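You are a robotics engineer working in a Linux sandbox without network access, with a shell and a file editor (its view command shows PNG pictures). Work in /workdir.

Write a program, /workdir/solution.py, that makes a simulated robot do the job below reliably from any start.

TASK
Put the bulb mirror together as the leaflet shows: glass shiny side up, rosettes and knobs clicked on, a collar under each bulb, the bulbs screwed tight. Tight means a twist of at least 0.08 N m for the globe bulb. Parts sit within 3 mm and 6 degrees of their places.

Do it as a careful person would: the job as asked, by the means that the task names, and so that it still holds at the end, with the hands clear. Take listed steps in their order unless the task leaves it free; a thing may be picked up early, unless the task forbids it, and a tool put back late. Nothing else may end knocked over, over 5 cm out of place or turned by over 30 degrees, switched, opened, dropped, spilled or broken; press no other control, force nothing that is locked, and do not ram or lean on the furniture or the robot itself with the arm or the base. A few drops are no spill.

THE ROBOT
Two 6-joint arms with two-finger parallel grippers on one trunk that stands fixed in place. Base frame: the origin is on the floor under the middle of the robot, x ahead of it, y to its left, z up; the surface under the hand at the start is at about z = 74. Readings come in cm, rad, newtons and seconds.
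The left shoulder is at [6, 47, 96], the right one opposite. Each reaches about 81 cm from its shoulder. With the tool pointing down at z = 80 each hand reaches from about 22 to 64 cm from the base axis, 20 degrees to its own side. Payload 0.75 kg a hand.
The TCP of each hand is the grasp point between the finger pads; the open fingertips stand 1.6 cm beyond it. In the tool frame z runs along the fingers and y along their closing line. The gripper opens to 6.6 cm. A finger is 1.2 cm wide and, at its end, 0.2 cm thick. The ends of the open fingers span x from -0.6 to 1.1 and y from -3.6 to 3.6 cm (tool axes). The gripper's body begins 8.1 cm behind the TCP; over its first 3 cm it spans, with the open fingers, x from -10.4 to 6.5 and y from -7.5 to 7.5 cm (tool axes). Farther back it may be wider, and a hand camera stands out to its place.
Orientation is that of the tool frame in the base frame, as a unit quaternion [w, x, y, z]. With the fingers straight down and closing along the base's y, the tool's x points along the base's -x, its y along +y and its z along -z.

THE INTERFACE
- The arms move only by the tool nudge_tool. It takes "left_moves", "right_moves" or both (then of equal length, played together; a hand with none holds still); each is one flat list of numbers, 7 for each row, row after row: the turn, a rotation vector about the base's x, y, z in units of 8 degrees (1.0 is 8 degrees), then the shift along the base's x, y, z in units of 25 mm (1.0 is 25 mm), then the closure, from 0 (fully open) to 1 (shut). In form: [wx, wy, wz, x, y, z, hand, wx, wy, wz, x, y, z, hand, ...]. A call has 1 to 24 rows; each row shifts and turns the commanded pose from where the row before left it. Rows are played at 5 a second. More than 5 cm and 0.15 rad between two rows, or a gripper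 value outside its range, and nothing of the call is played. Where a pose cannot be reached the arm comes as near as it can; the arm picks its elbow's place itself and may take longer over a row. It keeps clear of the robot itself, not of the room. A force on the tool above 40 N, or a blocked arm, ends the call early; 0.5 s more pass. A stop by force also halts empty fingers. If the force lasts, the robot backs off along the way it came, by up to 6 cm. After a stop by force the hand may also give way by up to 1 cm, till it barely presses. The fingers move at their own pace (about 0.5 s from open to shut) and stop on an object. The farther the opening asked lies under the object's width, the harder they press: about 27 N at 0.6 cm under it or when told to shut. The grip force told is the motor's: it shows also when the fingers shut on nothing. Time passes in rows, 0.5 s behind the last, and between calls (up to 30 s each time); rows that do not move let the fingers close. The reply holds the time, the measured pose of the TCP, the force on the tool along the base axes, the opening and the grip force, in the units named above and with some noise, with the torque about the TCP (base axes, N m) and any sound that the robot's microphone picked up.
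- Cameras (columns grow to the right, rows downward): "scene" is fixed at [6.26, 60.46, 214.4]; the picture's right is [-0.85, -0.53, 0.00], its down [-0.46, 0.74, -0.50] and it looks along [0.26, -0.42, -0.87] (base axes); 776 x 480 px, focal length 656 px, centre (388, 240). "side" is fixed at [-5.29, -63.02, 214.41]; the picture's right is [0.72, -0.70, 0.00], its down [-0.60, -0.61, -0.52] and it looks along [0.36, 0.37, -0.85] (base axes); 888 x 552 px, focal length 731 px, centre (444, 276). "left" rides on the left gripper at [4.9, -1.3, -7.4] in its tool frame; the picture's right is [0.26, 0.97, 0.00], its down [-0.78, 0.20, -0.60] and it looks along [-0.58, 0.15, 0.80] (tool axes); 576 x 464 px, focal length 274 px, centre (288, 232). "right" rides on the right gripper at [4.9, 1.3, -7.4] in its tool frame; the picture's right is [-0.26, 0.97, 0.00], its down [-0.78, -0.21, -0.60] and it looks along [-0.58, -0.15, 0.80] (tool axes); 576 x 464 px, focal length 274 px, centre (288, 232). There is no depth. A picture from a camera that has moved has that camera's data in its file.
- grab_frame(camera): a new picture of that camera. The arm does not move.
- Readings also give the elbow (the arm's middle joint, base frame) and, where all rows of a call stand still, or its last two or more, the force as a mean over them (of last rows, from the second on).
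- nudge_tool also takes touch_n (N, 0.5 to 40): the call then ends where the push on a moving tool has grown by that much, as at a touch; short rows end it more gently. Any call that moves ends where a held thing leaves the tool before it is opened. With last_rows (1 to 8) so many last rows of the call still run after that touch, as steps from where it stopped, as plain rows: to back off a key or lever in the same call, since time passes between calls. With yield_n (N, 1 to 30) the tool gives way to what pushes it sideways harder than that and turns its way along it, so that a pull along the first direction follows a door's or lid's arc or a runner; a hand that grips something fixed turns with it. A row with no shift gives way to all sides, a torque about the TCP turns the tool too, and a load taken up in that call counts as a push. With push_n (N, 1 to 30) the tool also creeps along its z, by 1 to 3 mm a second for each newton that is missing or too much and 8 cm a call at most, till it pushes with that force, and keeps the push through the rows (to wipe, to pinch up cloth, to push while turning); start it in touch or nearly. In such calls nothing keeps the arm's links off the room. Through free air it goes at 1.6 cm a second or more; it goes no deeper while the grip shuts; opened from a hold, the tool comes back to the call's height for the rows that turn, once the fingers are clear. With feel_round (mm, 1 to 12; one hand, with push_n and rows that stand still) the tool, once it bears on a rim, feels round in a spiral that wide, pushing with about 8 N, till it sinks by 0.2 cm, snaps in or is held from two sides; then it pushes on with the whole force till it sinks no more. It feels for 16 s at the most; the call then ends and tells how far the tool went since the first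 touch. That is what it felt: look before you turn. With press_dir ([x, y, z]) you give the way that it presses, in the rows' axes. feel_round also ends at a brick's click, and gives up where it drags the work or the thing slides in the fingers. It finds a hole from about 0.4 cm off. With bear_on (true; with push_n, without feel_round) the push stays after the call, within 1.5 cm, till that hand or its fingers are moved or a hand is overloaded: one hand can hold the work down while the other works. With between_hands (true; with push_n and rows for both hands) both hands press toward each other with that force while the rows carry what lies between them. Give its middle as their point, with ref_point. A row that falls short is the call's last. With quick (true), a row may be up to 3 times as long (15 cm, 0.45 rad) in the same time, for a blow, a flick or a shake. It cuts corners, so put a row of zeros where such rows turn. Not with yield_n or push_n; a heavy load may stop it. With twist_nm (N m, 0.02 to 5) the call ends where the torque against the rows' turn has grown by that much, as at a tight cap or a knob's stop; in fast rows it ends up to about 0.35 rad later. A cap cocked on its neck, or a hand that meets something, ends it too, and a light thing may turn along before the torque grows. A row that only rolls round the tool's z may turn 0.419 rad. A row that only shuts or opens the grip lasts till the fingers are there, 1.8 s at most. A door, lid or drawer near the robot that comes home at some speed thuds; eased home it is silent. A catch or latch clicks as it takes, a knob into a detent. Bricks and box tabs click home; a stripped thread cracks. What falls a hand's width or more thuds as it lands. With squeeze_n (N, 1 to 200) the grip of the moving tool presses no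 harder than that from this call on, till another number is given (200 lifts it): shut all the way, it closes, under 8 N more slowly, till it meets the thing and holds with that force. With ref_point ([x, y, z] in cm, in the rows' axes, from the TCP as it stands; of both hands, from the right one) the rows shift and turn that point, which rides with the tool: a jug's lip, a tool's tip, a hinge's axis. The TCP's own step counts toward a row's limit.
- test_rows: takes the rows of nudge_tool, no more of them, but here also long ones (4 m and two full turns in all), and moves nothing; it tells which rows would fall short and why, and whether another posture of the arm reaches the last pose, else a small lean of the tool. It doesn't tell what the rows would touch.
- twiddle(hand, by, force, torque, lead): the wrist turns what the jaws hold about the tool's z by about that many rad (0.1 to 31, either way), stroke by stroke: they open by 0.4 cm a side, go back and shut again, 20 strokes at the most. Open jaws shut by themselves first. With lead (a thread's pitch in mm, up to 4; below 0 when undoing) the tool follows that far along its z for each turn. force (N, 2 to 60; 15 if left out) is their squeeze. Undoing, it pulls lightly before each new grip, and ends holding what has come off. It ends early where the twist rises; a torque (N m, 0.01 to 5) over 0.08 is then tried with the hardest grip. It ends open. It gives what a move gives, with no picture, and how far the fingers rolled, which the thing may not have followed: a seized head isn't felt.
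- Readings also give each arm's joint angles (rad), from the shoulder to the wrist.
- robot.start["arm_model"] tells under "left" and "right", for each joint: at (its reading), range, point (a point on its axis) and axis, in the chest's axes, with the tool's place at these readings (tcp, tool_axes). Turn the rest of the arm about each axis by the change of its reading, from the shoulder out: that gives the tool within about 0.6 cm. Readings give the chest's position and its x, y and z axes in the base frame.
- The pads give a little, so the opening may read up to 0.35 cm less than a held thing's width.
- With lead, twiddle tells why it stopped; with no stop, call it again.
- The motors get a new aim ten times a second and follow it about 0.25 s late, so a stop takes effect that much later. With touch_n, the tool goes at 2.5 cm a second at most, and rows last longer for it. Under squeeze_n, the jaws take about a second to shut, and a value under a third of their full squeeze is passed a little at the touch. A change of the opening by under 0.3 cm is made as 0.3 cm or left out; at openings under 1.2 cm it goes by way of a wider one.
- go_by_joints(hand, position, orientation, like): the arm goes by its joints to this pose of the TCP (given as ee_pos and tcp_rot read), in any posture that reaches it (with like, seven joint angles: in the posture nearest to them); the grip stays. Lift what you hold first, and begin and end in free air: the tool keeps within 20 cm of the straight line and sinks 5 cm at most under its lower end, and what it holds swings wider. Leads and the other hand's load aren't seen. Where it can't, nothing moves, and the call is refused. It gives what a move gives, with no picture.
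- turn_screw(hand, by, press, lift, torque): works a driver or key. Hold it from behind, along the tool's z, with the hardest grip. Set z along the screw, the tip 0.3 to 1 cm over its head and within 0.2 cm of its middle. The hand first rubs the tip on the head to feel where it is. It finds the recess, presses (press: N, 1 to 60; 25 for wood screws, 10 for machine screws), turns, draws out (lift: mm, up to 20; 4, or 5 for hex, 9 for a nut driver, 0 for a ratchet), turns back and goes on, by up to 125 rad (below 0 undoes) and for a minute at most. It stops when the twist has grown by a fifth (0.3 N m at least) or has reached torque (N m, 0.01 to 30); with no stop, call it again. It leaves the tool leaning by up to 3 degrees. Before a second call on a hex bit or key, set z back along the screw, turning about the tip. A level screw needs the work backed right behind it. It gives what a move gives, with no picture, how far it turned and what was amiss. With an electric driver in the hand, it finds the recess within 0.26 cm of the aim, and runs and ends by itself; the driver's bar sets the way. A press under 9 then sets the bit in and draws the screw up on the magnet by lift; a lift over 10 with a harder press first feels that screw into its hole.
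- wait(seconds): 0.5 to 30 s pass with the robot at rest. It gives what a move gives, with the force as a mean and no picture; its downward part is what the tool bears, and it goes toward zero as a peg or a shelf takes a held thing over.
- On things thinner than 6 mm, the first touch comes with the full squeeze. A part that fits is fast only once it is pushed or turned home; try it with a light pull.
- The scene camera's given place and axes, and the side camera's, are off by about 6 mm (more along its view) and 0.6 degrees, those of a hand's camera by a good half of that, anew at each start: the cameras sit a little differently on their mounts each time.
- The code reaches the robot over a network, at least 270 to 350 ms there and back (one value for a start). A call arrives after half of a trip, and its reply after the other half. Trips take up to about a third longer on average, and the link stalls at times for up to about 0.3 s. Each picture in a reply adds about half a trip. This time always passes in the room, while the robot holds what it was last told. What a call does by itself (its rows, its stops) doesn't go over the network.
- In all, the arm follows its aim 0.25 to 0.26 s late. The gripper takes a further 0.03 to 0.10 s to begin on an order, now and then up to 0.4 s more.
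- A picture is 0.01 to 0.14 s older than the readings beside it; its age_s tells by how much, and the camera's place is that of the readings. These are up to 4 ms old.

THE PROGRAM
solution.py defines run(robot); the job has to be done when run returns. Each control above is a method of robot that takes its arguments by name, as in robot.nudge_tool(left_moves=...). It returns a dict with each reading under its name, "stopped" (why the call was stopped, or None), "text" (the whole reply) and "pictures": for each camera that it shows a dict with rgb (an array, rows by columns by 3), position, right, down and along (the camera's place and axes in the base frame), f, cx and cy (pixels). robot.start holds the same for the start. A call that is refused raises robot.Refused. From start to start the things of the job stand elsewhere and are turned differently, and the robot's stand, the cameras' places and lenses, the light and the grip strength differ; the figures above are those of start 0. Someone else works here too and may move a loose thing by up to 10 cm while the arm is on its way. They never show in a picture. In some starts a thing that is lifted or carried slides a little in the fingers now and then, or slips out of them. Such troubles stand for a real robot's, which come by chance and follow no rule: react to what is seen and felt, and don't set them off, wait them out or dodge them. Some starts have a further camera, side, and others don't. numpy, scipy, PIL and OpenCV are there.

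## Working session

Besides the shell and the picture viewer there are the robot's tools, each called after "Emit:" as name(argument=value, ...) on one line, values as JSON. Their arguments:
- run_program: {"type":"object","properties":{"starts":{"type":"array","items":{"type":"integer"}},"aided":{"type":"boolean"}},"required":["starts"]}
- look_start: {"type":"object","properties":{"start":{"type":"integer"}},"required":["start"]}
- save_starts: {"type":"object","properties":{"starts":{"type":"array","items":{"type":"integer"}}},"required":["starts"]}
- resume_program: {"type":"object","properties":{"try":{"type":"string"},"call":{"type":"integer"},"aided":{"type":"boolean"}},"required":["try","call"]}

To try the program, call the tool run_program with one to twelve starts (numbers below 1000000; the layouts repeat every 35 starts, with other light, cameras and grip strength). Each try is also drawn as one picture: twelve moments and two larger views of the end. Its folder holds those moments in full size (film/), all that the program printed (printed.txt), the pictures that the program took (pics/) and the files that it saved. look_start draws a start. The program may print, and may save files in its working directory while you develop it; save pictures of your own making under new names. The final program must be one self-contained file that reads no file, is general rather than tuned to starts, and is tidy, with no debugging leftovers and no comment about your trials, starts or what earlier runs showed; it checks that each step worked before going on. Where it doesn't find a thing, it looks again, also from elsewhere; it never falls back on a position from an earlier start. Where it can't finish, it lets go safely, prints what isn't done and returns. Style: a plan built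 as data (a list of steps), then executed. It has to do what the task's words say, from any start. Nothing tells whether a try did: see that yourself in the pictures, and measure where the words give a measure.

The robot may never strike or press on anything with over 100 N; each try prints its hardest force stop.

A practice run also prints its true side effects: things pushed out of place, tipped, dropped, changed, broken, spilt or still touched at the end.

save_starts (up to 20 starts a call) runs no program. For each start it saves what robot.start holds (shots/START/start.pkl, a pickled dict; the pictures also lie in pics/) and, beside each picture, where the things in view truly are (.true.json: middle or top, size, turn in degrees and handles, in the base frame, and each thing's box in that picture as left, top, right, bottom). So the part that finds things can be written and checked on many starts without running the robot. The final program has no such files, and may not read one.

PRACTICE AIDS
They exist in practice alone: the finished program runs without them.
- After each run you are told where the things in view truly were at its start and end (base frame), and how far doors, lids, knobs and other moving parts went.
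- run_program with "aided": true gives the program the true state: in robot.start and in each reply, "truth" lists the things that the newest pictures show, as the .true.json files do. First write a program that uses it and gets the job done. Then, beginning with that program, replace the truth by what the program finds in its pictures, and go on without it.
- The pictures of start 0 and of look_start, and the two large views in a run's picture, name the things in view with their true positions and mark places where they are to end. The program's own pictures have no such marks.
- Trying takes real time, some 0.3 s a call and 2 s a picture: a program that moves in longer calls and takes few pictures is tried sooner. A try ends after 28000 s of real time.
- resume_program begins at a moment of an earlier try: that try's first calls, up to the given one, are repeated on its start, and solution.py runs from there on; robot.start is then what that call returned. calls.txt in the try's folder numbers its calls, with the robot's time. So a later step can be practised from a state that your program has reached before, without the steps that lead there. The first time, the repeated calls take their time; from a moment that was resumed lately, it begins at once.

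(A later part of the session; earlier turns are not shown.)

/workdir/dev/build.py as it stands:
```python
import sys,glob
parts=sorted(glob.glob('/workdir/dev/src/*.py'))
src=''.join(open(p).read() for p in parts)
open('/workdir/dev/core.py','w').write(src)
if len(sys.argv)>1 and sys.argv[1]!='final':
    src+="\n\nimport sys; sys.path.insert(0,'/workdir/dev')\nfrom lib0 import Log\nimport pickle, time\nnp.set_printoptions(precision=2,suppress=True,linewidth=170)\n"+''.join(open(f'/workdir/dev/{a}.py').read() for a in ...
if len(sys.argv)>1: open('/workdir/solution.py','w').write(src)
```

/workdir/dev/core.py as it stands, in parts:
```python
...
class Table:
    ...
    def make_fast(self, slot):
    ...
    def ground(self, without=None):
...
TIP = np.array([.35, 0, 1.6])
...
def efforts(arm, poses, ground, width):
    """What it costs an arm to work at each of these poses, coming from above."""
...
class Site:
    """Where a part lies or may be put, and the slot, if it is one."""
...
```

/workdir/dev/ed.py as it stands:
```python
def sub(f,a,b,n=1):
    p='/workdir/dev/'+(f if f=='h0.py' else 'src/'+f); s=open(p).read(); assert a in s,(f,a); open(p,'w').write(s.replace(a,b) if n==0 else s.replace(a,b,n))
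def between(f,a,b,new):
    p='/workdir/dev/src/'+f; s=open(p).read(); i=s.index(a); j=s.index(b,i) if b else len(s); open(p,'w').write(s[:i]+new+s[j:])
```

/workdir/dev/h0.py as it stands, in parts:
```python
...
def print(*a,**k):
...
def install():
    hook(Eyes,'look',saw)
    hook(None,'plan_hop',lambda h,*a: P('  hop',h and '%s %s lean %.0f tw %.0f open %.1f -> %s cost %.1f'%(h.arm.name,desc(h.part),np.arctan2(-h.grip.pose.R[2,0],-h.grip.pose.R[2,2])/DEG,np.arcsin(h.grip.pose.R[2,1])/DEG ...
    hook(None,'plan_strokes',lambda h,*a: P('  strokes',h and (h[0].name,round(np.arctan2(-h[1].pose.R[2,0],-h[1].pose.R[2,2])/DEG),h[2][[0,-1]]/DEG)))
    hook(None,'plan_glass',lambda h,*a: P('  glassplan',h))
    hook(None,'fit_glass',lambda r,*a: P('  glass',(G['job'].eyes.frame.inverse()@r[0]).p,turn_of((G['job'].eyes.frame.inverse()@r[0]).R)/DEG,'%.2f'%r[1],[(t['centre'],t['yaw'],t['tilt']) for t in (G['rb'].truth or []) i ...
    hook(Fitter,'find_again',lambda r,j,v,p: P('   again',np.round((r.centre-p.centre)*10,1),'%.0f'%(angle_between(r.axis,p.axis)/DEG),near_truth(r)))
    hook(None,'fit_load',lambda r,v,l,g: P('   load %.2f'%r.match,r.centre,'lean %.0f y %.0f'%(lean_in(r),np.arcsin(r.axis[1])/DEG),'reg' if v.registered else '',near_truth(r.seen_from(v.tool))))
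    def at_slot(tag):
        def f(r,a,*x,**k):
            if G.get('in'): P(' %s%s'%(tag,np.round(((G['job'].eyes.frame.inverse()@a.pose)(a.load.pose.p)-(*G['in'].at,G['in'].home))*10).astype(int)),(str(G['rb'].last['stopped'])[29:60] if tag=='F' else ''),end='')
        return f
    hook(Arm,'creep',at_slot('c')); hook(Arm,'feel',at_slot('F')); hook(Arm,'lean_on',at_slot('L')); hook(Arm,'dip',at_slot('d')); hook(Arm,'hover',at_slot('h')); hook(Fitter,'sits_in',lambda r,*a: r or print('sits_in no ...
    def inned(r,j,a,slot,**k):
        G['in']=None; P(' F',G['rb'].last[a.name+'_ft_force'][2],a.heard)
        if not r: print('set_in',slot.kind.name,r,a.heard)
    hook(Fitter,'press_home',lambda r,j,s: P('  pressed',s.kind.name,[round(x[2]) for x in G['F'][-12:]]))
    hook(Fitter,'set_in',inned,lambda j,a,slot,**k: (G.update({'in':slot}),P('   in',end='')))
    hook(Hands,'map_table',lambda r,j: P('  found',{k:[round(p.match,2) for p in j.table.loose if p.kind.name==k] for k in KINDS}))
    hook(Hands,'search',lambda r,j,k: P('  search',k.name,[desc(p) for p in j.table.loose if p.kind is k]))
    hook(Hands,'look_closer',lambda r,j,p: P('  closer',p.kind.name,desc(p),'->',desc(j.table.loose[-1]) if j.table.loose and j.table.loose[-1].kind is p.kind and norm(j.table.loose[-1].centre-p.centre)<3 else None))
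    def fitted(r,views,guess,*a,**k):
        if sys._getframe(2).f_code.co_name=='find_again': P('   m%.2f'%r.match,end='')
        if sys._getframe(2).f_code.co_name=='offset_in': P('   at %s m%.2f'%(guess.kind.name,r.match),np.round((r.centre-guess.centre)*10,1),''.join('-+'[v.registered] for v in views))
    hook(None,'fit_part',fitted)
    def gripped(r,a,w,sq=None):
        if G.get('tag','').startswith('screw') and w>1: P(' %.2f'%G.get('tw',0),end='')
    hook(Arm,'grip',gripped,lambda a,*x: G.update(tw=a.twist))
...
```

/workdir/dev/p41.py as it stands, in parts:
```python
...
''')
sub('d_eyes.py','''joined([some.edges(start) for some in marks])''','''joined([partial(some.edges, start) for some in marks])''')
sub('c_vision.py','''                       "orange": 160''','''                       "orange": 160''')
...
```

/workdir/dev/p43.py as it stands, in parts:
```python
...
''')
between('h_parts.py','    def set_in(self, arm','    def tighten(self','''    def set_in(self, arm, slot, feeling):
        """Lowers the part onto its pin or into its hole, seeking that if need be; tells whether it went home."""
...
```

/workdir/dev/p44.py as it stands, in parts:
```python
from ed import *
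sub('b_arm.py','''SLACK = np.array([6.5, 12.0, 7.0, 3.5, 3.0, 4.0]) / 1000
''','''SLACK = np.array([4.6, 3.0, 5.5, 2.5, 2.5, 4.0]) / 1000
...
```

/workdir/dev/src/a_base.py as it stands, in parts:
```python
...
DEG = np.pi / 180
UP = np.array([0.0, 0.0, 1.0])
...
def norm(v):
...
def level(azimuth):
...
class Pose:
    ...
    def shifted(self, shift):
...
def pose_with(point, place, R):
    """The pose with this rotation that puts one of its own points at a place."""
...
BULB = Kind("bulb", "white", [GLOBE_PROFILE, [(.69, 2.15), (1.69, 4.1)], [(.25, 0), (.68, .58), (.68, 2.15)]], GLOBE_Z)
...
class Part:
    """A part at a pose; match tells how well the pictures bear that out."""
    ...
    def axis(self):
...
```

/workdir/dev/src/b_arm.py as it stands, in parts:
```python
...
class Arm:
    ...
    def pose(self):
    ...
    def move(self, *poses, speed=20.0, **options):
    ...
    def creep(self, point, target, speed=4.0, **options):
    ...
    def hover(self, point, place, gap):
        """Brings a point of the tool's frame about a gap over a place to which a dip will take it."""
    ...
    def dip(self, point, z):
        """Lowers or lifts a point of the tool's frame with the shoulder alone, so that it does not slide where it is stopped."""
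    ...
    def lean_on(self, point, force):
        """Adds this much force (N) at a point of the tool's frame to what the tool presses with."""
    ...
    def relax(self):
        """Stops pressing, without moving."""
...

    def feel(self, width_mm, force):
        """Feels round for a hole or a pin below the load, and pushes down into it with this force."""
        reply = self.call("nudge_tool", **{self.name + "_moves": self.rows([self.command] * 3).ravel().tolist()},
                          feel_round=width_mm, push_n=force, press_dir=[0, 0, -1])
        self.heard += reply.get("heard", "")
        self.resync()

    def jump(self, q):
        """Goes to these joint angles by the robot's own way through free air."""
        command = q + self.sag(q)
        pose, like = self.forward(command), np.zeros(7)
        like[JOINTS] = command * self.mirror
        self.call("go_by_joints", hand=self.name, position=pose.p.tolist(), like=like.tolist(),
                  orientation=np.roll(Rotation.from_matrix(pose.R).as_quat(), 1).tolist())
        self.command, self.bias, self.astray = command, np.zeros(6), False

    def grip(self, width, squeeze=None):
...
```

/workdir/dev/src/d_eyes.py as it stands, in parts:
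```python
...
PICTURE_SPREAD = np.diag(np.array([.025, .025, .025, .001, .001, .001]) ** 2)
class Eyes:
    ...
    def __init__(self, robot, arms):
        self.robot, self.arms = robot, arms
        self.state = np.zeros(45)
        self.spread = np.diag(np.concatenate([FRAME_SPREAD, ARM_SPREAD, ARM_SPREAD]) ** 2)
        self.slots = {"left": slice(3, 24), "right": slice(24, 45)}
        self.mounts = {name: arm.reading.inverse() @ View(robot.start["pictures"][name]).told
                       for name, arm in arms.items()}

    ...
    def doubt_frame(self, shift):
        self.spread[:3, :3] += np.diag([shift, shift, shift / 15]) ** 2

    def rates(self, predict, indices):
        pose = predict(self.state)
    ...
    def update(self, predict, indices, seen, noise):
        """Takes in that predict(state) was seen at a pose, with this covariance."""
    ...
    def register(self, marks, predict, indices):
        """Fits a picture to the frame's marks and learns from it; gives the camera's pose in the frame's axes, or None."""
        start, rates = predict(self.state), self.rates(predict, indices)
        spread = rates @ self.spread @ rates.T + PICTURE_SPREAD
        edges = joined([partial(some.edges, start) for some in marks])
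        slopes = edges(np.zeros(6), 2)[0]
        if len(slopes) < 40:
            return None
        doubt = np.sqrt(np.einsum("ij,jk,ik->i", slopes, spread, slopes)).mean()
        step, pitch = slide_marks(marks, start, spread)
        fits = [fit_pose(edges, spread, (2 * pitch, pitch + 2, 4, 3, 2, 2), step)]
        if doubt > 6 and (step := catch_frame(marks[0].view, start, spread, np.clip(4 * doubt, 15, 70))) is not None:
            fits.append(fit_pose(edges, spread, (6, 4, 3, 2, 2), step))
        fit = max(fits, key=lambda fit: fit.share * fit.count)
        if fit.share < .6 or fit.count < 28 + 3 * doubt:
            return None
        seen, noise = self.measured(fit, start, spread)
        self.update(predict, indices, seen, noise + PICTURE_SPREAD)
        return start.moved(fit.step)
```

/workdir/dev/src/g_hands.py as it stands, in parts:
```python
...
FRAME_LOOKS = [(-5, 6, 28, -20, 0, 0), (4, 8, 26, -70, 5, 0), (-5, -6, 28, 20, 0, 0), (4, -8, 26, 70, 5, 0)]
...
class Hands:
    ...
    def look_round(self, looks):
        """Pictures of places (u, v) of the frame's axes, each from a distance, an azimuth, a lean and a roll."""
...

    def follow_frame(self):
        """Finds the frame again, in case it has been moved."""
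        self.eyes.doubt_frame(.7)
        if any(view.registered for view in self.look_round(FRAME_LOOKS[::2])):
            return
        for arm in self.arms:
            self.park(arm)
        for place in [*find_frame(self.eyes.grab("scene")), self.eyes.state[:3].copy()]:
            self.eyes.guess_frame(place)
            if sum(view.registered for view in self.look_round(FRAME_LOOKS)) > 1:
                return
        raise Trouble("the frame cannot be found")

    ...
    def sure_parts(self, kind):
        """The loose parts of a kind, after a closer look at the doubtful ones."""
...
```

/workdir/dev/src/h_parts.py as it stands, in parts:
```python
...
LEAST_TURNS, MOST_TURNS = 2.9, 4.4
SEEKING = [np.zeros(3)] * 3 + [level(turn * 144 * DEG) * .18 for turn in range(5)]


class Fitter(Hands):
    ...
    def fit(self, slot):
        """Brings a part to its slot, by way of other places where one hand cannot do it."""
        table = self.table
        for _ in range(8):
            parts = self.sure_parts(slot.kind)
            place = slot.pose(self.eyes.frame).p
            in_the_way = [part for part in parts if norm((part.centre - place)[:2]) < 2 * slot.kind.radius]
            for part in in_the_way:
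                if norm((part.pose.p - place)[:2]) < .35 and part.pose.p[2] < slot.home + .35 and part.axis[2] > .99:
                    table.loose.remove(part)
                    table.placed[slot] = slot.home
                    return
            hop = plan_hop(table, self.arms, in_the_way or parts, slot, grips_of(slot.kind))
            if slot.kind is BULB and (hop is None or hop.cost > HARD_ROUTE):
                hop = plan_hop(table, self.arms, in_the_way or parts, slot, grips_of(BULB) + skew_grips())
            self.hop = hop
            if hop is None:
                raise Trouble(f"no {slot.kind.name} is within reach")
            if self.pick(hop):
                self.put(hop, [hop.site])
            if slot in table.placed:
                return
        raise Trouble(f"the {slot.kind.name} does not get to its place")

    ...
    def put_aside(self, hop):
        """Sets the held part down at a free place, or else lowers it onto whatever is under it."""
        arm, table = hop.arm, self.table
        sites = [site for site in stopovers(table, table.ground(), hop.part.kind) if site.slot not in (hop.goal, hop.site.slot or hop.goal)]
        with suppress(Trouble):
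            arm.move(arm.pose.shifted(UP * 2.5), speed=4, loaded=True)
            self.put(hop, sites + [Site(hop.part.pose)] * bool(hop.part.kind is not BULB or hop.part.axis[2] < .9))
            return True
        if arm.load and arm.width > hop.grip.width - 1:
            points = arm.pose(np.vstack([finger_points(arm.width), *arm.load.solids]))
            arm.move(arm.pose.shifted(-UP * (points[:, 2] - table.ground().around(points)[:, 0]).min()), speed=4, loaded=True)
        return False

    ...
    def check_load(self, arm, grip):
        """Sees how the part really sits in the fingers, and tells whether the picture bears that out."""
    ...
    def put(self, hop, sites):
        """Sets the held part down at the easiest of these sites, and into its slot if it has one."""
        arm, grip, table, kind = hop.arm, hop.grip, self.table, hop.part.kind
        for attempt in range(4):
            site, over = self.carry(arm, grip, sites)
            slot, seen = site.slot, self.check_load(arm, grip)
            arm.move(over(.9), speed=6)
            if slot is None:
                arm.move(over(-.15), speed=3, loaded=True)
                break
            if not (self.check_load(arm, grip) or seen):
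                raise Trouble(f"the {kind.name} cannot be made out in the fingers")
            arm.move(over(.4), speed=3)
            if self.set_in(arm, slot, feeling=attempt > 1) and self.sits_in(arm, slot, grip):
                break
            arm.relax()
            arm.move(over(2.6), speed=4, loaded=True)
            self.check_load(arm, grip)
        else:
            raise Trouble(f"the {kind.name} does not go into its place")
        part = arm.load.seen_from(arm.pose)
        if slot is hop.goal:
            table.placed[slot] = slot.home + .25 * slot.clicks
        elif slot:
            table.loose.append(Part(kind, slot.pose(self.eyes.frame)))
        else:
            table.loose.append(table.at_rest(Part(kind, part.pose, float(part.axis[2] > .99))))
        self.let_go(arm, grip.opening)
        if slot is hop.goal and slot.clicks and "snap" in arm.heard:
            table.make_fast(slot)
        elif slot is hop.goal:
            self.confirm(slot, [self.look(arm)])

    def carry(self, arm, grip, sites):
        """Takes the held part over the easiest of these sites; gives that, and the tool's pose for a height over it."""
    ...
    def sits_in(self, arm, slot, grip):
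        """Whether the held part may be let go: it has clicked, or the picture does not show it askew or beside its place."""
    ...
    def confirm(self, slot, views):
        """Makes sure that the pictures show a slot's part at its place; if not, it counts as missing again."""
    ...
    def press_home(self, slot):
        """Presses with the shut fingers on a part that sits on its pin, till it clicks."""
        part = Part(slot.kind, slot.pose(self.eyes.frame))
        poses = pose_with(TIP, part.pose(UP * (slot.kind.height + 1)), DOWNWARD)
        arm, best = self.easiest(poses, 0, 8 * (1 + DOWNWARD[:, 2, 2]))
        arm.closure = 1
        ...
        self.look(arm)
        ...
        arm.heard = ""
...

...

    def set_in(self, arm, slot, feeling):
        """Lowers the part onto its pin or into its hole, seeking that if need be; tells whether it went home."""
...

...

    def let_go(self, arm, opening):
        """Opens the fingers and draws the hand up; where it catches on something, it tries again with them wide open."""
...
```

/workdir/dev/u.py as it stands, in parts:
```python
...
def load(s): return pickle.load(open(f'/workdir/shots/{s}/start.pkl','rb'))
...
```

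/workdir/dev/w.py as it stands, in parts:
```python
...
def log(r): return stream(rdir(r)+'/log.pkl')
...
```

Emit:
resume_program(try="031_start53", call=116, aided=true)

```text
start 53: the program ran to its end; ended at 411 s after 122 calls; force stops 0; side effects: rosette1 is still touched; picture: runs/039_start53/film.png
truly, at the start (base frame, cm): bulb mirror frame middle [41.0, 15.4, 76.8], turned -89.0 degrees; square looking glass middle [50.1, 46.6, 76.8], turned -88.0 degrees; bulb collar middle [38.9, -7.7, 75.9], turned 70.0 degrees; bulb collar middle [40.4, -16.6, 75.9], turned -88.0 degrees; bulb collar middle [40.5, -23.2, 75.9], turned -88.0 degrees; bulb collar middle [28.9, -7.2, 75.7], turned -72.0 degrees; bulb collar middle [33.4, -16.7, 75.9], turned -88.0 degrees; bulb collar middle [31.9, -27.8, 75.7], turned 28.0 degrees; globe bulb middle [69.8, -14.1, 75.7], turned -20.0 degrees; globe bulb middle [56.4, -16.1, 78.6], turned -88.0 degrees; globe bulb middle [65.3, -26.1, 75.7], turned -149.0 degrees; globe bulb middle [49.2, -9.7, 78.6], turned -88.0 degrees; globe bulb middle [49.4, -16.3, 78.6], turned -88.0 degrees; globe bulb middle [49.5, -22.9, 78.6], turned -88.0 degrees; corner rosette middle [36.7, 54.1, 75.5], turned -88.0 degrees; corner rosette middle [36.9, 48.8, 75.5], turned -88.0 degrees
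truly, at the end (base frame, cm): bulb mirror frame middle [41.0, 15.4, 76.8], turned -89.0 degrees; square looking glass middle [43.6, 15.4, 78.6], turned -89.0 degrees; bulb collar middle [38.9, -7.7, 75.9], turned 70.0 degrees; bulb collar middle [40.4, -16.6, 75.9], turned -88.0 degrees; bulb collar middle [40.5, -23.2, 75.9], turned -88.0 degrees; bulb collar middle [28.9, -7.2, 75.7], turned -72.0 degrees; bulb collar middle [33.4, -16.7, 75.9], turned -88.0 degrees; bulb collar middle [31.9, -27.8, 75.7], turned 28.0 degrees; globe bulb middle [69.8, -14.1, 75.7], turned -20.0 degrees; globe bulb middle [56.4, -16.1, 78.6], turned -88.0 degrees; globe bulb middle [65.3, -26.1, 75.7], turned -149.0 degrees; globe bulb middle [49.2, -9.7, 78.6], turned -88.0 degrees; globe bulb middle [49.4, -16.3, 78.6], turned -88.0 degrees; globe bulb middle [49.5, -22.9, 78.6], turned -88.0 degrees; corner rosette middle [53.5, 25.6, 80.5], turned 122.0 degrees; corner rosette middle [37.2, 48.8, 75.5], turned -87.0 degrees
OK  h1[0.5 -0.8 3.7] d[0.1 -0.6 -2.4] L[0.1 -0.5 -5.3] lean -4 z 0.9 
OK  h2[1.4 0.2 6.3] d[-0. -0.3 -2.9] L[-0.1 -0.6 -5.4]  
OK  h3[1.6 -0.1 3.5] d[0.1 -0.3 -5.3]  
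OK  h1[0.7 0.6 3.3] d[-0.1 -0.3 -4.1] lean -5 z 0.9 
OK  h2[1.4 -0.2 3.7] d[-0.2 -0.6 -3.6] L[0.5 -0.7 -5.2]  
OK  h3[2.5 -0.4 5.7] d[0.3 -0.2 -2.9] L[-0.1 -0.2 -5.2]  
OK  h4[0.3 -0.3 4.2] d[0. -0.5 -2.1] L[-0.1 -0.2 -4.8] lean -4 z 0.9 
OK  h0[2.3 -0.2 6.8] d[-0. -0.4 -3.4] L[-0.1 -0.4 -5.1]  
OK  h1[2.4 0. 4.8] d[0.7 0. -2.4] L[-0.2 -0.6 -4.8]  
OK  h2[0.8 0.6 4.6] d[0. 0.5 0.1] L[-0.3 -0.3 -4.7] lean -5 z 0.9 
OK  h0[1.3 -0.4 3.9] d[-0.1 -0.4 -4.]  
OK  h1[1.4 0.6 4.] d[-0.1 -0.2 -2.9] L[-0.1 -0.3 -4.9]  
OK  h1[1.2 -0.4 5.] d[0.7 -0.2 -1.1] L[0.3 -0.4 -5.1] lean -4 z 0.9 
OK  h3[2.6 -0.2 5.3] d[1.2 -0.2 -0.4] L[0. -0.3 -5.4]  
OK  h1[2. -0.5 3.9] d[-0. -0.5 -4.3]  
OK  h1[0.2 0.3 3.6] d[0.6 0.2 -0.2] L[-0.2 -0.3 -4.8] lean -4 z 0.9 
OK  h0[2.8 -0.5 6.6] d[1.7 -0.5 0.4] L[1.3 -0.4 -0.3] L[0.6 -0.4 -5.2]  
OK  h2[2.4 -0. 4.7] d[0.9 0.2 -0.4] L[-0. -0.2 -5.2]  
OK  h3[3.4 -0.4 8.2] d[-0.3 -0.2 -5.] lean -4 z 0.9 
OK  h0[1.7 -0.8 3.6] d[-0.1 -0.7 -5.1]  
OK  h1[2.2 -0.1 5.] d[0.2 0.5 -0.4] L[-0.1 -0.4 -5.2]  
OK  h3[1.3 -1.1 4.6] d[-0. -0.8 -1.9] L[-0.1 -0.6 -4.8] lean -5 z 0.9 
OK  h1[1.8 0.1 4.5] d[0.8 0. -0.4] L[-0.3 -0.3 -5.1]  
OK  h1[1.9 -0.1 5.8] d[-0.2 -0.3 -3.3] L[-0.1 -0.6 -5.1]  
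frame [ 0.01 -0.01 -0.  ]
```

```bash
cd /workdir/runs; for d in 031_*; do echo == $d; grep -B2 -E "^   in" $d/detail.txt | awk '/load/{printf "%s", ($0 ~ /reg/) ? "+" : "-"} /^   in/{printf " "} END{print ""}'; done; for d in 030_start4[78] 030_start50; do echo == $d; grep -B2 -E "^   in" $d/detail.txt | awk '/load/{printf "%s", ($0 ~ /reg/) ? "+" : "-"} /^   in/{printf " "} END{print ""}'; done; cd ../dev; cat q22.py | head -30
```

```text
== 031_start44
++ ++ ++ ++ ++ -- ++ ++ ++ -- -- 
== 031_start48
++ ++ ++ ++ ++ +- +- ++ ++ -+ 
== 031_start49
++ ++ -- ++ ++ ++ ++ ++ ++ -+ ++ 
== 031_start53
++ ++ -- -- -- -- ++ ++ ++ ++ ++ 
== 030_start47
++ ++ ++ ++ ++ ++ ++ ++ +- +- ++ ++ ++ ++ ++ ++ -- ++ ++ 
== 030_start48
++ -- -- -- -- -- -- ++ ++ -- ++ -- -- -- -- ++ ++ ++ ++ 
== 030_start50
++ ++ ++ ++ +- ++ ++ ++ -- +- ++ -- -- ++ -- ++ ++ -- ++ ++ -- 
from w import *
import time,core
r=sys.argv[1]; sg=float(sys.argv[2]); job=Assembler(Fake(r)); rng=np.random.default_rng(0); s={}; t0=time.time(); n=0
for L in raw_looks(r):
    if L['n']<130 or len(sys.argv)>3 and L['n']>int(sys.argv[3]): continue
    A=L['S']['arms'][L['arm']=='right']; restore(job,L['S']); arm=job.arms[L['arm']=='right']; u,v,z=job.eyes.frame.inverse()(arm.pose.p)
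    if abs(u)>17 or abs(v)>19: continue
    res=[]
    for k in range(2):
        v,arm=relook(job,L,rng.normal(size=3)*(sg,sg,sg/15),sg); res.append((v.registered,(job.eyes.frame.inverse()@v.tool).p)); n+=1
    d=norm(res[0][1]-res[1][1])*10
    s.setdefault(short(L['tag']),[]).append(('%d'%round(d) if d<2.5 else '[%d:%.0f]'%(L['n'],d)) if res[0][0] and res[1][0] else ('(%d%s)'%(L['n'],'half' if res[0][0] or res[1][0] else '')))
print(r,' | '.join(k+' '+''.join(x) for k,x in s.items()),'%.2f s'%((time.time()-t0)/n))
```

```bash
cd /workdir/dev; cat > p45.py <<'E'
from ed import *
between('b_arm.py','    def feel(self','    def jump(self','')
between('h_parts.py','    def set_in(self','    def let_go(self','''    def set_in(self, arm, slot, offsets):
        """Lowers the part onto its pin or into its hole, trying at these offsets from it; tells whether it went home."""
        point, place = arm.load.pose.p, slot.pose(self.eyes.frame).shifted(UP * (slot.top - slot.home)).p
        arm.heard = ""

        def below(z):
            return arm.pose(point)[2] < z

        def near(target, distance):
            return norm((arm.pose(point) - target)[:2]) < distance

        def clicked():
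            return slot.clicks and "snap" in arm.heard

        def entered():
            return clicked() or below(slot.top - .38)

        self.eyes.doubt_frame(.15)
        for offset in offsets:
            arm.hover(point, place + offset, .5)
            arm.dip(point, slot.top - .4)
            if slot.kind is BULB:
                arm.creep(point, place + offset - UP * .9, speed=2, loaded=True)
            for _ in range(0 if slot.kind is BULB else 3):
                if not entered() and near(place + offset, .24):
                    arm.lean_on(point, -UP * 3)
            if entered():
                break
            arm.dip(point, slot.top + .6)
        if not (clicked() or entered() and near(place, .55)):
            return False
        if not clicked() and not below(slot.home + .3):
            arm.creep(point, arm.pose(point) * (1, 1, 0) + UP * (slot.home - .35), loaded=True)
        for _ in range(4 if slot.clicks else not below(slot.home + .2)):
            if not clicked() and not below(slot.home - .3):
                arm.lean_on(point, -UP * 4)
        return clicked() or below(slot.home + slot.slack) and not below(slot.home - .7)

''')
sub('h_parts.py','''SEEKING = [np.zeros(3)] * 3 + [level(turn * 144 * DEG) * .18 for turn in range(5)]
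''','''SEEKING = [[np.zeros(3)] + [level((turn + radius) * 2 * np.pi / count) * radius for turn in range(count)]
           for radius, count in ((0, 1), (.15, 4), (.22, 5), (.3, 7))]
''')
sub('h_parts.py','''        for attempt in range(4):
            site, over = self.carry(arm, grip, sites)
''','''        for offsets in SEEKING:
            site, over = self.carry(arm, grip, sites)
''')
sub('h_parts.py','''            arm.move(over(.4), speed=3)
            if self.set_in(arm, slot, feeling=attempt > 1) and self.sits_in(arm, slot, grip):
                break
            arm.relax()
            arm.move(over(2.6), speed=4, loaded=True)
            self.check_load(arm, grip)
''','''            arm.move(over(.6), speed=3)
            if self.set_in(arm, slot, offsets) and self.sits_in(arm, slot, grip):
                break
            arm.relax()
            arm.creep(arm.load.pose.p, arm.pose(arm.load.pose.p) * (1, 1, 0) + UP * (slot.top + 2.6), loaded=True)
            self.check_load(arm, grip)
            self.check_frame()
''')
sub('h_parts.py','''        for _ in range(8):
            parts = self.sure_parts(slot.kind)''','''        for _ in range(8):
            self.check_frame()
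            parts = self.sure_parts(slot.kind)''')
sub('h_parts.py','''        if slot is hop.goal and slot.clicks and "snap" in arm.heard:
            table.make_fast(slot)
        elif slot is hop.goal:
            self.confirm(slot, [self.look(arm)])
''','''        if slot is hop.goal and slot.clicks and "snap" in arm.heard:
            table.make_fast(slot)
        view = self.look(arm)
        if slot is hop.goal and slot not in table.fast:
            self.confirm(slot, [view])
''')
sub('h_parts.py','''        part = Part(slot.kind, slot.pose(self.eyes.frame))
        poses = pose_with(TIP, part.pose(UP''','''        self.check_frame()
        part = Part(slot.kind, slot.pose(self.eyes.frame))
        poses = pose_with(TIP, part.pose(UP''')
sub('h_parts.py','''        table = self.table
        strokes = plan_strokes''','''        table = self.table
        self.check_frame()
        strokes = plan_strokes''')
sub('h_parts.py','''        with suppress(Trouble):
            arm.move(arm.pose.shifted(UP * 2.5), speed=4, loaded=True)
            self.put(hop, sites + [Site(hop.part.pose)] * bool(hop.part.kind is not BULB or hop.part.axis[2] < .9))
            return True
''','''        sites += [Site(hop.part.pose)] * bool(hop.part.kind is not BULB or hop.part.axis[2] < .9)
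        with suppress(Trouble):
            arm.move(arm.pose.shifted(UP * 2.5), speed=4, loaded=True)
        for drop in (0, .5, 1):
            with suppress(Trouble):
                if arm.load and arm.width > hop.grip.width - 1:
                    self.put(hop, [Site(site.pose.shifted(UP * drop), site.slot) for site in sites if not (drop and site.slot)])
                    return not drop
''')
sub('g_hands.py','''    def follow_frame(self):''','''    def check_frame(self):
        """Looks at the frame, unless it has been seen since it was last touched."""
        arm = min(self.arms, key=lambda arm: arm.pose.p[2])
        for look in FRAME_LOOKS:
            if self.eyes.in_doubt and look[1] * arm.side > 0:
                self.look_round([look])
        if self.eyes.in_doubt:
            self.follow_frame()

    def follow_frame(self):''')
sub('d_eyes.py','''        self.slots = {''','''        self.in_doubt = True
        self.slots = {''')
sub('d_eyes.py','''        self.spread[:3, :3] += np.diag([shift, shift, shift / 15]) ** 2
''','''        self.spread[:3, :3] += np.diag([shift, shift, shift / 15]) ** 2
        self.in_doubt |= bool(shift)
''')
sub('d_eyes.py','''        self.update(predict, indices, seen, noise + PICTURE_SPREAD)
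''','''        self.update(predict, indices, seen, noise + PICTURE_SPREAD)
        self.in_doubt = False
''')
E
PYTHONPATH=. python3 p45.py; sed -i "s/hook(Arm,'feel',at_slot('F')); //; s/def inned(r,j,a,slot,\*\*k)/def inned(r,j,a,slot,*x)/; s/lambda j,a,slot,\*\*k: (G.update/lambda j,a,slot,*x: (G.update/" h0.py; grep -n "def carry" -A8 src/h_parts.py; grep -n "def stacked" -A3 src/a_base.py
```

```text
162:    def carry(self, arm, grip, sites):
163-        """Takes the held part over the easiest of these sites; gives that, and the tool's pose for a height over it."""
164-        poses = stacked([site.pose @ spun(arm.load.pose.inverse()) for site in sites])
165-        costs = efforts(arm, poses, self.table.ground(), grip.opening)
166-        if not np.isfinite(costs.min(initial=np.inf)):
167-            raise Trouble(f"the {arm.load.kind.name} cannot be set down as it is held")
168-        best = np.unravel_index(costs.argmin(), costs.shape)
169-        site, R, slot = sites[best[0]], poses[best].R, sites[best[0]].slot
170-
121:def stacked(poses):
122-    return Pose([pose.p for pose in poses], [pose.R for pose in poses])
123-
124-
```

```bash
cd /workdir/dev; cat > p46.py <<'E'
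from ed import *
sub('h_parts.py','''        costs = efforts(arm, poses, self.table.ground(), grip.opening)
        if not np.isfinite(costs.min(initial=np.inf)):''','''        if not sites or not np.isfinite(costs := efforts(arm, poses, self.table.ground(), grip.opening)).any():''')
E
PYTHONPATH=. python3 p46.py; echo '{"*":{"tries":4}}' > cfg.json; python3 build.py; python3 lint.py core.py; python3 build.py h0
```

```text
undefined []
unused ['run', 'on_level']
long [1076, 1092, 1165, 1242, 1454, 1929, 1985, 2226, 2231] lines 2503
```

Emit:
run_program(starts=[53,43,57,49], aided=true)

```text
start 53: the program ran to its end; ended at 2234 s after 1018 calls; force stops 0; side effects: none; picture: runs/040_start53/film.png
truly, at the start (base frame, cm): bulb mirror frame middle [41.0, 15.4, 76.8], turned -89.0 degrees; square looking glass middle [50.1, 46.6, 76.8], turned -88.0 degrees; bulb collar middle [38.9, -7.7, 75.9], turned 70.0 degrees; bulb collar middle [40.4, -16.6, 75.9], turned -88.0 degrees; bulb collar middle [40.5, -23.2, 75.9], turned -88.0 degrees; bulb collar middle [28.9, -7.2, 75.7], turned -72.0 degrees; bulb collar middle [33.4, -16.7, 75.9], turned -88.0 degrees; bulb collar middle [31.9, -27.8, 75.7], turned 28.0 degrees; globe bulb middle [69.8, -14.1, 75.7], turned -20.0 degrees; globe bulb middle [56.4, -16.1, 78.6], turned -88.0 degrees; globe bulb middle [65.3, -26.1, 75.7], turned -149.0 degrees; globe bulb middle [49.2, -9.7, 78.6], turned -88.0 degrees; globe bulb middle [49.4, -16.3, 78.6], turned -88.0 degrees; globe bulb middle [49.5, -22.9, 78.6], turned -88.0 degrees; corner rosette middle [36.7, 54.1, 75.5], turned -88.0 degrees; corner rosette middle [36.9, 48.8, 75.5], turned -88.0 degrees
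truly, at the end (base frame, cm): bulb mirror frame middle [40.9, 15.4, 76.8], turned -89.0 degrees; square looking glass middle [43.5, 15.5, 78.6], turned -89.0 degrees; bulb collar middle [52.2, 0.7, 78.3], turned 90.0 degrees; bulb collar middle [43.8, 0.6, 78.3], turned -39.0 degrees; bulb collar middle [34.6, 30.1, 78.3], turned -71.0 degrees; bulb collar middle [51.7, 30.4, 78.3], turned -40.0 degrees; bulb collar middle [43.2, 30.3, 78.3], turned -161.0 degrees; bulb collar middle [35.2, 0.5, 78.3], turned 150.0 degrees; globe bulb middle [35.2, 0.5, 81.3], turned -10.0 degrees; globe bulb middle [43.2, 30.2, 81.3], turned -19.0 degrees; globe bulb middle [34.7, 30.1, 81.3], turned -7.0 degrees; globe bulb middle [51.7, 30.4, 81.3], turned 176.0 degrees; globe bulb middle [52.2, 0.8, 81.3], turned -18.0 degrees; globe bulb middle [43.7, 0.6, 81.3], turned -131.0 degrees; corner rosette middle [53.3, 25.7, 79.5], turned -59.0 degrees; corner rosette middle [53.7, 5.5, 79.5], turned 152.0 degrees
@320 set_in collar False 
@1018 left [] cpu 121

start 43: the program ran to its end; ended at 73 s after 56 calls; force stops 0; side effects: none; picture: runs/040_start43/film.png
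truly, at the start (base frame, cm): bulb mirror frame middle [46.6, 15.6, 76.8], turned -90.0 degrees; square looking glass middle [50.0, 46.3, 76.8], turned -89.0 degrees; bulb collar middle [39.7, -10.8, 75.9], turned -96.0 degrees; bulb collar middle [38.9, -17.3, 75.9], turned -96.0 degrees; bulb collar middle [38.2, -23.9, 75.9], turned -96.0 degrees; bulb collar middle [32.7, -10.0, 75.9], turned -96.0 degrees; bulb collar middle [32.0, -16.5, 75.9], turned -96.0 degrees; bulb collar middle [30.6, -27.0, 75.8], turned -65.0 degrees; globe bulb middle [62.5, -4.1, 75.7], turned 13.0 degrees; globe bulb middle [71.1, -12.1, 75.7], turned 16.0 degrees; globe bulb middle [66.2, -22.1, 75.7], turned 73.0 degrees; globe bulb middle [44.2, -6.4, 76.0], turned 113.0 degrees; globe bulb middle [47.9, -18.3, 78.6], turned -96.0 degrees; globe bulb middle [47.1, -24.9, 78.6], turned -96.0 degrees; corner rosette middle [36.7, 54.1, 75.5], turned -89.0 degrees; corner rosette middle [36.8, 48.8, 75.5], turned -89.0 degrees
truly, at the end (base frame, cm): bulb mirror frame middle [46.6, 15.6, 76.8], turned -90.0 degrees; square looking glass middle [50.0, 46.3, 76.8], turned -89.0 degrees; bulb collar middle [39.7, -10.8, 75.9], turned -96.0 degrees; bulb collar middle [38.9, -17.3, 75.9], turned -96.0 degrees; bulb collar middle [38.2, -23.9, 75.9], turned -96.0 degrees; bulb collar middle [32.7, -10.0, 75.9], turned -96.0 degrees; bulb collar middle [32.0, -16.5, 75.9], turned -96.0 degrees; bulb collar middle [30.6, -27.0, 75.8], turned -65.0 degrees; globe bulb middle [62.5, -4.1, 75.7], turned 13.0 degrees; globe bulb middle [71.1, -12.1, 75.7], turned 16.0 degrees; globe bulb middle [66.2, -22.1, 75.7], turned 73.0 degrees; globe bulb middle [44.2, -6.4, 76.0], turned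 113.0 degrees; globe bulb middle [47.9, -18.3, 78.6], turned -96.0 degrees; globe bulb middle [47.1, -24.9, 78.6], turned -96.0 degrees; corner rosette middle [36.7, 54.1, 75.5], turned -89.0 degrees; corner rosette middle [36.8, 48.8, 75.5], turned -89.0 degrees
@41 find the frame: it found no way there; nothing moved
@44 find the frame: it found no way there; nothing moved
@47 find the frame: it found no way there; nothing moved
@50 find the frame: it found no way there; nothing moved
 last):
  File "solution.py", line 2615, in run
    with suppress(Trouble,robot.Refused): job.stand_clear()
                                          ~~~~~~~~~~~~~~~^^
  File "solution.py", line 2316, in stand_clear
    self.park(arm)
    ~~~~~~~~~^^^^^
  File "solution.py", line 1742, in park
    self.travel(arm, arm.solve(Pose(place, tool_axes(0))))
    ~~~~~~~~~~~^^^^^^^^^^^^^^^^^^^^^^^^^^^^^^^^^^^^^^^^^^^
  File "solution.py", line 1737, in travel
    arm.follow(plan_way(arm, q, self.table.ground(), load)[1:], speed)
                                ~~~~~~~~~~~~~~~~~^^
  File "solution.py", line 1487, in ground
    return Ground(self.floor, [self.eyes.frame(solid) for solid in FRAME_SOLIDS] + rails + self.solids(without))
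  File "solution.py", line 1332, in __init__
    self.heights = floor.copy()
                   ^^^^^^^^^^
AttributeError: 'NoneType' object has no attribute 'copy'

@52 left [1, 2, 3, 4, 5, 6, 7, 8, 9, 10, 11, 12, 13, 14, 15, 16, 17, 18, 19, 20, 21, 22, 23, 24, 25, 26, 27, 28, 29, 30, 31, 32, 33, 34, 35] cpu 5

start 57: the program ran to its end; ended at 62 s after 51 calls; force stops 0; side effects: none; picture: runs/040_start57/film.png
truly, at the start (base frame, cm): bulb mirror frame middle [48.2, 9.7, 76.8], turned -92.0 degrees; square looking glass middle [58.3, 42.6, 76.8], turned -87.0 degrees; bulb collar middle [45.6, -14.8, 75.9], turned -90.0 degrees; bulb collar middle [45.6, -21.4, 75.9], turned -90.0 degrees; bulb collar middle [45.6, -28.0, 75.9], turned -90.0 degrees; bulb collar middle [35.3, -14.0, 75.9], turned -112.0 degrees; bulb collar middle [38.6, -21.4, 75.9], turned -90.0 degrees; bulb collar middle [38.9, -30.3, 75.9], turned -84.0 degrees; globe bulb middle [66.8, -16.1, 75.7], turned -98.0 degrees; globe bulb middle [71.9, -31.9, 75.7], turned 14.0 degrees; globe bulb middle [74.4, -20.4, 75.7], turned -60.0 degrees; globe bulb middle [54.6, -14.8, 78.6], turned -90.0 degrees; globe bulb middle [54.6, -21.4, 78.6], turned -90.0 degrees; globe bulb middle [52.1, -35.6, 75.7], turned 128.0 degrees; corner rosette middle [36.4, 48.9, 75.3], turned 11.0 degrees; corner rosette middle [45.1, 44.5, 75.5], turned -87.0 degrees
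truly, at the end (base frame, cm): bulb mirror frame middle [48.2, 9.7, 76.8], turned -92.0 degrees; square looking glass middle [58.3, 42.6, 76.8], turned -87.0 degrees; bulb collar middle [45.6, -14.8, 75.9], turned -90.0 degrees; bulb collar middle [45.6, -21.4, 75.9], turned -90.0 degrees; bulb collar middle [45.6, -28.0, 75.9], turned -90.0 degrees; bulb collar middle [35.3, -14.0, 75.9], turned -112.0 degrees; bulb collar middle [38.6, -21.4, 75.9], turned -90.0 degrees; bulb collar middle [38.9, -30.3, 75.9], turned -84.0 degrees; globe bulb middle [66.8, -16.1, 75.7], turned -98.0 degrees; globe bulb middle [71.9, -31.9, 75.7], turned 14.0 degrees; globe bulb middle [74.4, -20.4, 75.7], turned -60.0 degrees; globe bulb middle [54.6, -14.8, 78.6], turned -90.0 degrees; globe bulb middle [54.6, -21.4, 78.6], turned -90.0 degrees; globe bulb middle [52.1, -35.6, 75.7], turned 128.0 degrees; corner rosette middle [36.4, 48.9, 75.3], turned 11.0 degrees; corner rosette middle [45.1, 44.5, 75.5], turned -87.0 degrees
@36 find the frame: it found no way there; nothing moved
@39 find the frame: it found no way there; nothing moved
@42 find the frame: it found no way there; nothing moved
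@45 find the frame: it found no way there; nothing moved
 last):
  File "solution.py", line 2615, in run
    with suppress(Trouble,robot.Refused): job.stand_clear()
                                          ~~~~~~~~~~~~~~~^^
  File "solution.py", line 2316, in stand_clear
    self.park(arm)
    ~~~~~~~~~^^^^^
  File "solution.py", line 1742, in park
    self.travel(arm, arm.solve(Pose(place, tool_axes(0))))
    ~~~~~~~~~~~^^^^^^^^^^^^^^^^^^^^^^^^^^^^^^^^^^^^^^^^^^^
  File "solution.py", line 1737, in travel
    arm.follow(plan_way(arm, q, self.table.ground(), load)[1:], speed)
                                ~~~~~~~~~~~~~~~~~^^
  File "solution.py", line 1487, in ground
    return Ground(self.floor, [self.eyes.frame(solid) for solid in FRAME_SOLIDS] + rails + self.solids(without))
  File "solution.py", line 1332, in __init__
    self.heights = floor.copy()
                   ^^^^^^^^^^
AttributeError: 'NoneType' object has no attribute 'copy'

@47 left [1, 2, 3, 4, 5, 6, 7, 8, 9, 10, 11, 12, 13, 14, 15, 16, 17, 18, 19, 20, 21, 22, 23, 24, 25, 26, 27, 28, 29, 30, 31, 32, 33, 34, 35] cpu 5

start 49: the program ran to its end; ended at 2610 s after 1133 calls; force stops 0; side effects: none; picture: runs/040_start49/film.png
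truly, at the start (base frame, cm): bulb mirror frame middle [45.9, 0.1, 76.8], turned -89.0 degrees; square looking glass middle [50.5, 31.3, 76.8], turned -90.0 degrees; bulb collar middle [39.5, -26.0, 75.9], turned -91.0 degrees; bulb collar middle [39.4, -32.6, 75.9], turned -91.0 degrees; bulb collar middle [39.3, -39.2, 75.9], turned -91.0 degrees; bulb collar middle [32.5, -25.9, 75.9], turned -91.0 degrees; bulb collar middle [32.4, -32.5, 75.9], turned -91.0 degrees; bulb collar middle [28.9, -43.4, 75.6], turned -152.0 degrees; globe bulb middle [67.6, -35.4, 75.7], turned 16.0 degrees; globe bulb middle [50.2, -21.4, 76.0], turned 145.0 degrees; globe bulb middle [69.4, -23.4, 75.7], turned 67.0 degrees; globe bulb middle [44.9, -28.2, 76.5], turned -113.0 degrees; globe bulb middle [48.4, -32.7, 78.6], turned -91.0 degrees; globe bulb middle [48.3, -39.3, 78.6], turned -91.0 degrees; corner rosette middle [39.6, 40.7, 75.5], turned 96.0 degrees; corner rosette middle [34.6, 40.5, 75.5], turned -121.0 degrees
truly, at the end (base frame, cm): bulb mirror frame middle [45.8, 0.1, 76.8], turned -89.0 degrees; square looking glass middle [48.4, 0.2, 78.6], turned -89.0 degrees; bulb collar middle [57.2, -14.4, 78.3], turned -31.0 degrees; bulb collar middle [48.7, -14.6, 78.3], turned -68.0 degrees; bulb collar middle [48.0, 14.9, 78.3], turned -9.0 degrees; bulb collar middle [56.6, 15.1, 78.3], turned -38.0 degrees; bulb collar middle [39.5, 14.8, 78.3], turned -69.0 degrees; bulb collar middle [40.1, -14.8, 78.3], turned -98.0 degrees; globe bulb middle [48.6, -14.6, 81.3], turned 145.0 degrees; globe bulb middle [40.1, -14.8, 81.3], turned 128.0 degrees; globe bulb middle [39.5, 14.8, 81.3], turned -156.0 degrees; globe bulb middle [56.5, 15.1, 81.3], turned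 145.0 degrees; globe bulb middle [57.1, -14.5, 81.3], turned -89.0 degrees; globe bulb middle [48.0, 14.9, 81.3], turned 19.0 degrees; corner rosette middle [58.6, -9.7, 79.5], turned 37.0 degrees; corner rosette middle [38.4, -10.1, 79.5], turned 79.0 degrees
@1133 left [] cpu 138
```

```bash
cd /workdir/dev; cat > q29.py <<'E'
from w import *
np.set_printoptions(linewidth=200,suppress=True,precision=2)
for r in ('40_43','40_57'):
    print(r)
    for n,c,k,rep in log(r):
        if c=='go_by_joints' and n>20: h=k['hand']; print(n,h,np.array(k['position']),np.array(k['like']),'->',np.array(rep[h+'_joint angles']))
E
python3 q29.py | cut -c1-170 | head -40; sed -n 36,48p /workdir/runs/040_start43/calls.txt | cut -c1-260; sed -n 33,40p /workdir/runs/040_start57/calls.txt | cut -c1-260
```

```text
40_43
21 left [37.03 25.72 92.67] [ 0.59  0.04  0.    1.99  0.03  0.93 -0.32] -> [ 0.59  0.07  0.    1.98  0.03  0.94 -0.32]
23 left [41.01 31.48 90.56] [ 0.28  0.08  0.    2.05  0.36  0.83 -1.19] -> [ 0.28  0.09  0.    2.05  0.35  0.83 -1.18]
25 left [55.12 27.38 91.46] [ 0.38  0.52  0.    1.31 -0.    1.12 -1.73] -> [ 0.38  0.53  0.    1.34 -0.    1.11 -1.72]
27 left [35.13 13.52 88.99] [ 0.91  0.26  0.    1.84 -0.17  0.79  1.87] -> [ 0.9   0.29  0.    1.84 -0.17  0.8   1.86]
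29 left [ 24.49  55.55 105.42] [-0.41 -0.52  0.    2.08 -0.03  1.59 -0.41] -> [-0.4  -0.5   0.    2.08 -0.03  1.58 -0.41]
30 right [ 30.08   0.47 103.57] [ 1.1   0.69  0.    0.61 -0.    1.81  1.1 ] -> [1.1  0.7  0.   0.63 0.01 1.81 1.09]
32 right [31.74  1.83 93.81] [1.03 0.84 0.   0.67 0.15 1.69 1.03] -> [1.03 0.86 0.   0.67 0.14 1.7  1.04]
34 right [36.39  4.74 94.04] [ 1.05  0.82  0.    0.7  -0.03  1.42  0.17] -> [ 1.04  0.86  0.    0.7  -0.03  1.42  0.18]
36 right [40.91 -0.22 91.85] [ 0.89  0.61  0.    1.19  0.14  0.99 -0.39] -> [ 0.89  0.65  0.    1.19  0.14  0.99 -0.39]
38 right [47.9  -3.57 91.97] [ 0.82  0.84  0.    0.72 -0.04  1.38 -1.27] -> [ 0.82  0.85  0.    0.75 -0.04  1.36 -1.26]
40 right [31.27  9.58 90.11] [ 1.2   0.9   0.    0.69 -0.16  1.32  2.1 ] -> [ 1.2   0.92  0.    0.7  -0.15  1.32  2.09]
40_57
22 left [36.42  7.01 89.46] [ 0.98  0.41  0.    1.6  -0.21  0.86  1.94] -> [ 0.98  0.44  0.    1.59 -0.21  0.87  1.93]
24 left [ 24.87  56.1  105.38] [-0.39 -0.52  0.    2.08 -0.06  1.55 -0.39] -> [-0.38 -0.5   0.    2.08 -0.07  1.55 -0.38]
25 right [ 32.52  -1.46 103.55] [ 1.04  0.65  0.    0.68 -0.    1.78  1.04] -> [1.04 0.66 0.   0.7  0.01 1.77 1.04]
27 right [34.36  0.58 93.63] [0.98 0.82 0.   0.7  0.15 1.65 0.96] -> [0.98 0.83 0.   0.71 0.14 1.65 0.96]
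29 right [37.92  0.56 93.82] [ 0.99  0.64  0.    1.03 -0.02  1.23  0.09] -> [ 0.98  0.68  0.    1.03 -0.01  1.24  0.09]
31 right [41.97 -5.72 91.7 ] [ 0.8   0.47  0.    1.44  0.19  0.86 -0.53] -> [ 0.8   0.51  0.    1.43  0.18  0.87 -0.53]
33 right [51.55 -6.   92.1 ] [ 0.74  0.86  0.    0.7  -0.03  1.34 -1.38] -> [ 0.75  0.87  0.    0.72 -0.03  1.35 -1.37]
35 right [34.35  9.11 90.07] [ 1.15  0.91  0.    0.68 -0.15  1.27  2.02] -> [ 1.15  0.93  0.    0.69 -0.14  1.28  2.  ]
36 49.8 s go_by_joints
37 50.1 s grab_frame
38 52.3 s go_by_joints
39 52.8 s grab_frame
40 56.8 s go_by_joints
41 57.2 s grab_frame
42 59.5 s nudge_tool
43 61.0 s nudge_tool
44 61.4 s grab_frame
45 63.5 s nudge_tool
46 65.0 s nudge_tool
47 65.3 s grab_frame
48 67.4 s nudge_tool
33 43.0 s go_by_joints
34 43.3 s grab_frame
35 47.1 s go_by_joints
36 47.4 s grab_frame
37 49.4 s nudge_tool
38 50.8 s nudge_tool
39 51.1 s grab_frame
40 53.1 s nudge_tool
```

```bash
cd /workdir/runs; for d in 040_start53 040_start49; do echo == $d; grep -E "^   in|>>>|strokes|pressed" $d/detail.txt | tr -s ' ' | sed 's/\[ /[/g' | cut -c1-230; done
```

```text
== 040_start53
 in h[1 -1 15] d[-1 0 5] L[-1 0 3] L[0 0 3] L[0 0 1] F 11.3 snap
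 in h[0 0 12] d[-1 1 6] L[-1 1 6] L[-1 1 2] L[-1 0 1] L[0 0 0] F 13.0 snap
 in h[3 -3 15] d[0 0 5] L[0 0 3] c[1 0 1] F 14.5 snap
 in h[1 -1 13] d[0 1 6] L[0 0 3] c[1 0 3] L[1 0 2] F 12.1 snap
 in h[2 -2 29] d[-1 0 18] c[0 0 0] F 5.3 
 in h[1 2 32] d[-1 -1 20] L[1 -1 19] L[1 -2 14] c[1 -1 0] F 2.8 
 in h[2 -1 28] d[-1 0 19] L[-1 0 17] c[0 -1 0] F 6.1 
 in h[2 2 30] d[2 1 21] L[0 -1 15] c[1 0 0] F 3.6 
 in h[3 -2 30] d[-3 0 19] d[0 -2 28] h[4 -1 30] d[0 1 22] L[0 1 22] L[0 1 21] L[0 1 21] d[3 -1 29] F -2.0 
>>> set_in collar False 
 in h[3 -1 30] d[0 0 21] L[-1 0 18] L[-1 -1 18] c[0 -1 1] F 9.3 
 in h[1 2 31] d[0 0 19] L[-1 0 16] c[0 0 0] F 2.3 
 in h[2 -1 19] d[-1 0 7] c[0 0 3] L[0 0 0] F 3.7 
 strokes ('left', 15, array([-70., 30.]))
 in h[2 2 19] d[0 0 8] c[0 0 4] c[0 0 0] F 2.6 
 strokes ('left', 40, array([-90., -0.]))
 in h[2 1 18] d[0 -1 7] c[1 0 3] L[0 0 0] F 4.1 
 in h[3 -1 18] d[0 1 7] c[-1 1 1] F 2.3 
 strokes ('left', 15, array([-70., 30.]))
 in h[1 1 16] d[2 0 9] c[1 2 6] c[2 5 1] F 3.7 
 strokes ('left', 25, array([-100., -0.]))
 in h[1 2 20] d[-2 -1 6] c[0 -2 1] F -0.4 
 in h[3 -3 18] d[0 0 6] c[-1 1 0] F 3.1 
 strokes ('left', 15, array([-150., -50.]))
 in h[1 2 19] d[-2 -1 7] c[0 -2 2] F -0.1 
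 strokes ('right', 15, array([10., 110.]))
 in h[3 -3 18] d[1 0 9] L[1 0 7] L[1 0 6] c[1 0 0] L[1 -1 0] L[1 -1 0] L[1 0 -1] F 19.0 snap
 in h[1 -2 18] d[0 1 10] L[0 0 10] L[1 0 9] L[1 1 3] L[1 1 2] L[1 1 1] L[1 1 1] L[1 1 1] F 15.9 
>>> left [] cpu 121
== 040_start49
 in h[2 -2 15] d[2 -1 8] L[1 -1 6] L[0 0 1] L[0 0 0] L[0 0 0] F 13.6 snap
 in h[1 1 15] d[0 0 6] L[0 0 6] L[0 0 2] L[0 0 1] L[1 0 1] F 12.5 snap
 in h[2 -2 15] d[-1 0 3] c[0 0 2] L[-1 0 1] F 14.6 snap
 in h[1 -2 16] d[1 0 6] L[0 0 5] L[-1 1 1] L[-1 1 0] L[-1 1 -1] F 13.8 snap
 in h[2 -2 30] d[-1 0 16] c[0 -1 0] F 4.4 
 in h[1 1 28] d[0 0 18] c[1 0 0] F 2.1 
 in h[1 -1 28] d[-1 0 18] L[-1 1 15] c[-1 1 0] F 3.2 
 in h[1 2 29] d[-1 0 19] L[-1 0 16] c[0 1 1] F 4.2 
 in h[2 -1 26] d[0 0 19] L[-1 0 16] c[-1 0 0] F 3.6 
 in h[3 3 31] d[-1 0 18] c[0 1 1] F 6.0 
 in h[1 1 18] d[-1 -1 7] c[-2 0 1] F 2.1 
 in h[2 -1 18] d[0 0 7] c[0 -1 2] F -0.3 
 strokes ('left', 25, array([-80., 20.]))
 in h[0 1 16] d[-2 -1 6] c[-1 -1 0] F 0.8 
 strokes ('right', 30, array([-20., 80.]))
 in h[0 1 14] d[0 -1 6] c[-1 0 1] F 0.1 
 in h[1 -1 18] d[-3 2 7] c[-2 2 0] F 2.6 
 strokes ('left', 15, array([-90., 10.]))
 in h[1 2 18] d[-1 -1 6] c[-2 -1 0] F -0.1 
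 strokes ('right', 15, array([-10., 90.]))
 in h[1 1 19] d[-1 -1 5] c[-1 -1 0] F 4.2 
 strokes ('left', 15, array([-90., 10.]))
 in h[2 1 19] d[-1 -1 6] c[-1 0 1] F 2.0 
 strokes ('right', 15, array([-10., 90.]))
 in h[1 -2 17] d[-1 0 9] L[0 0 8] L[0 0 8] L[-1 0 3] c[0 0 0] L[0 -1 0] L[0 -1 0] L[0 0 -1] F 16.6 snap
 in h[1 -1 17] d[0 1 9] L[0 1 5] c[1 0 0] L[1 0 0] L[1 0 0] L[1 0 -1] F 16.8 snap
>>> left [] cpu 138
```

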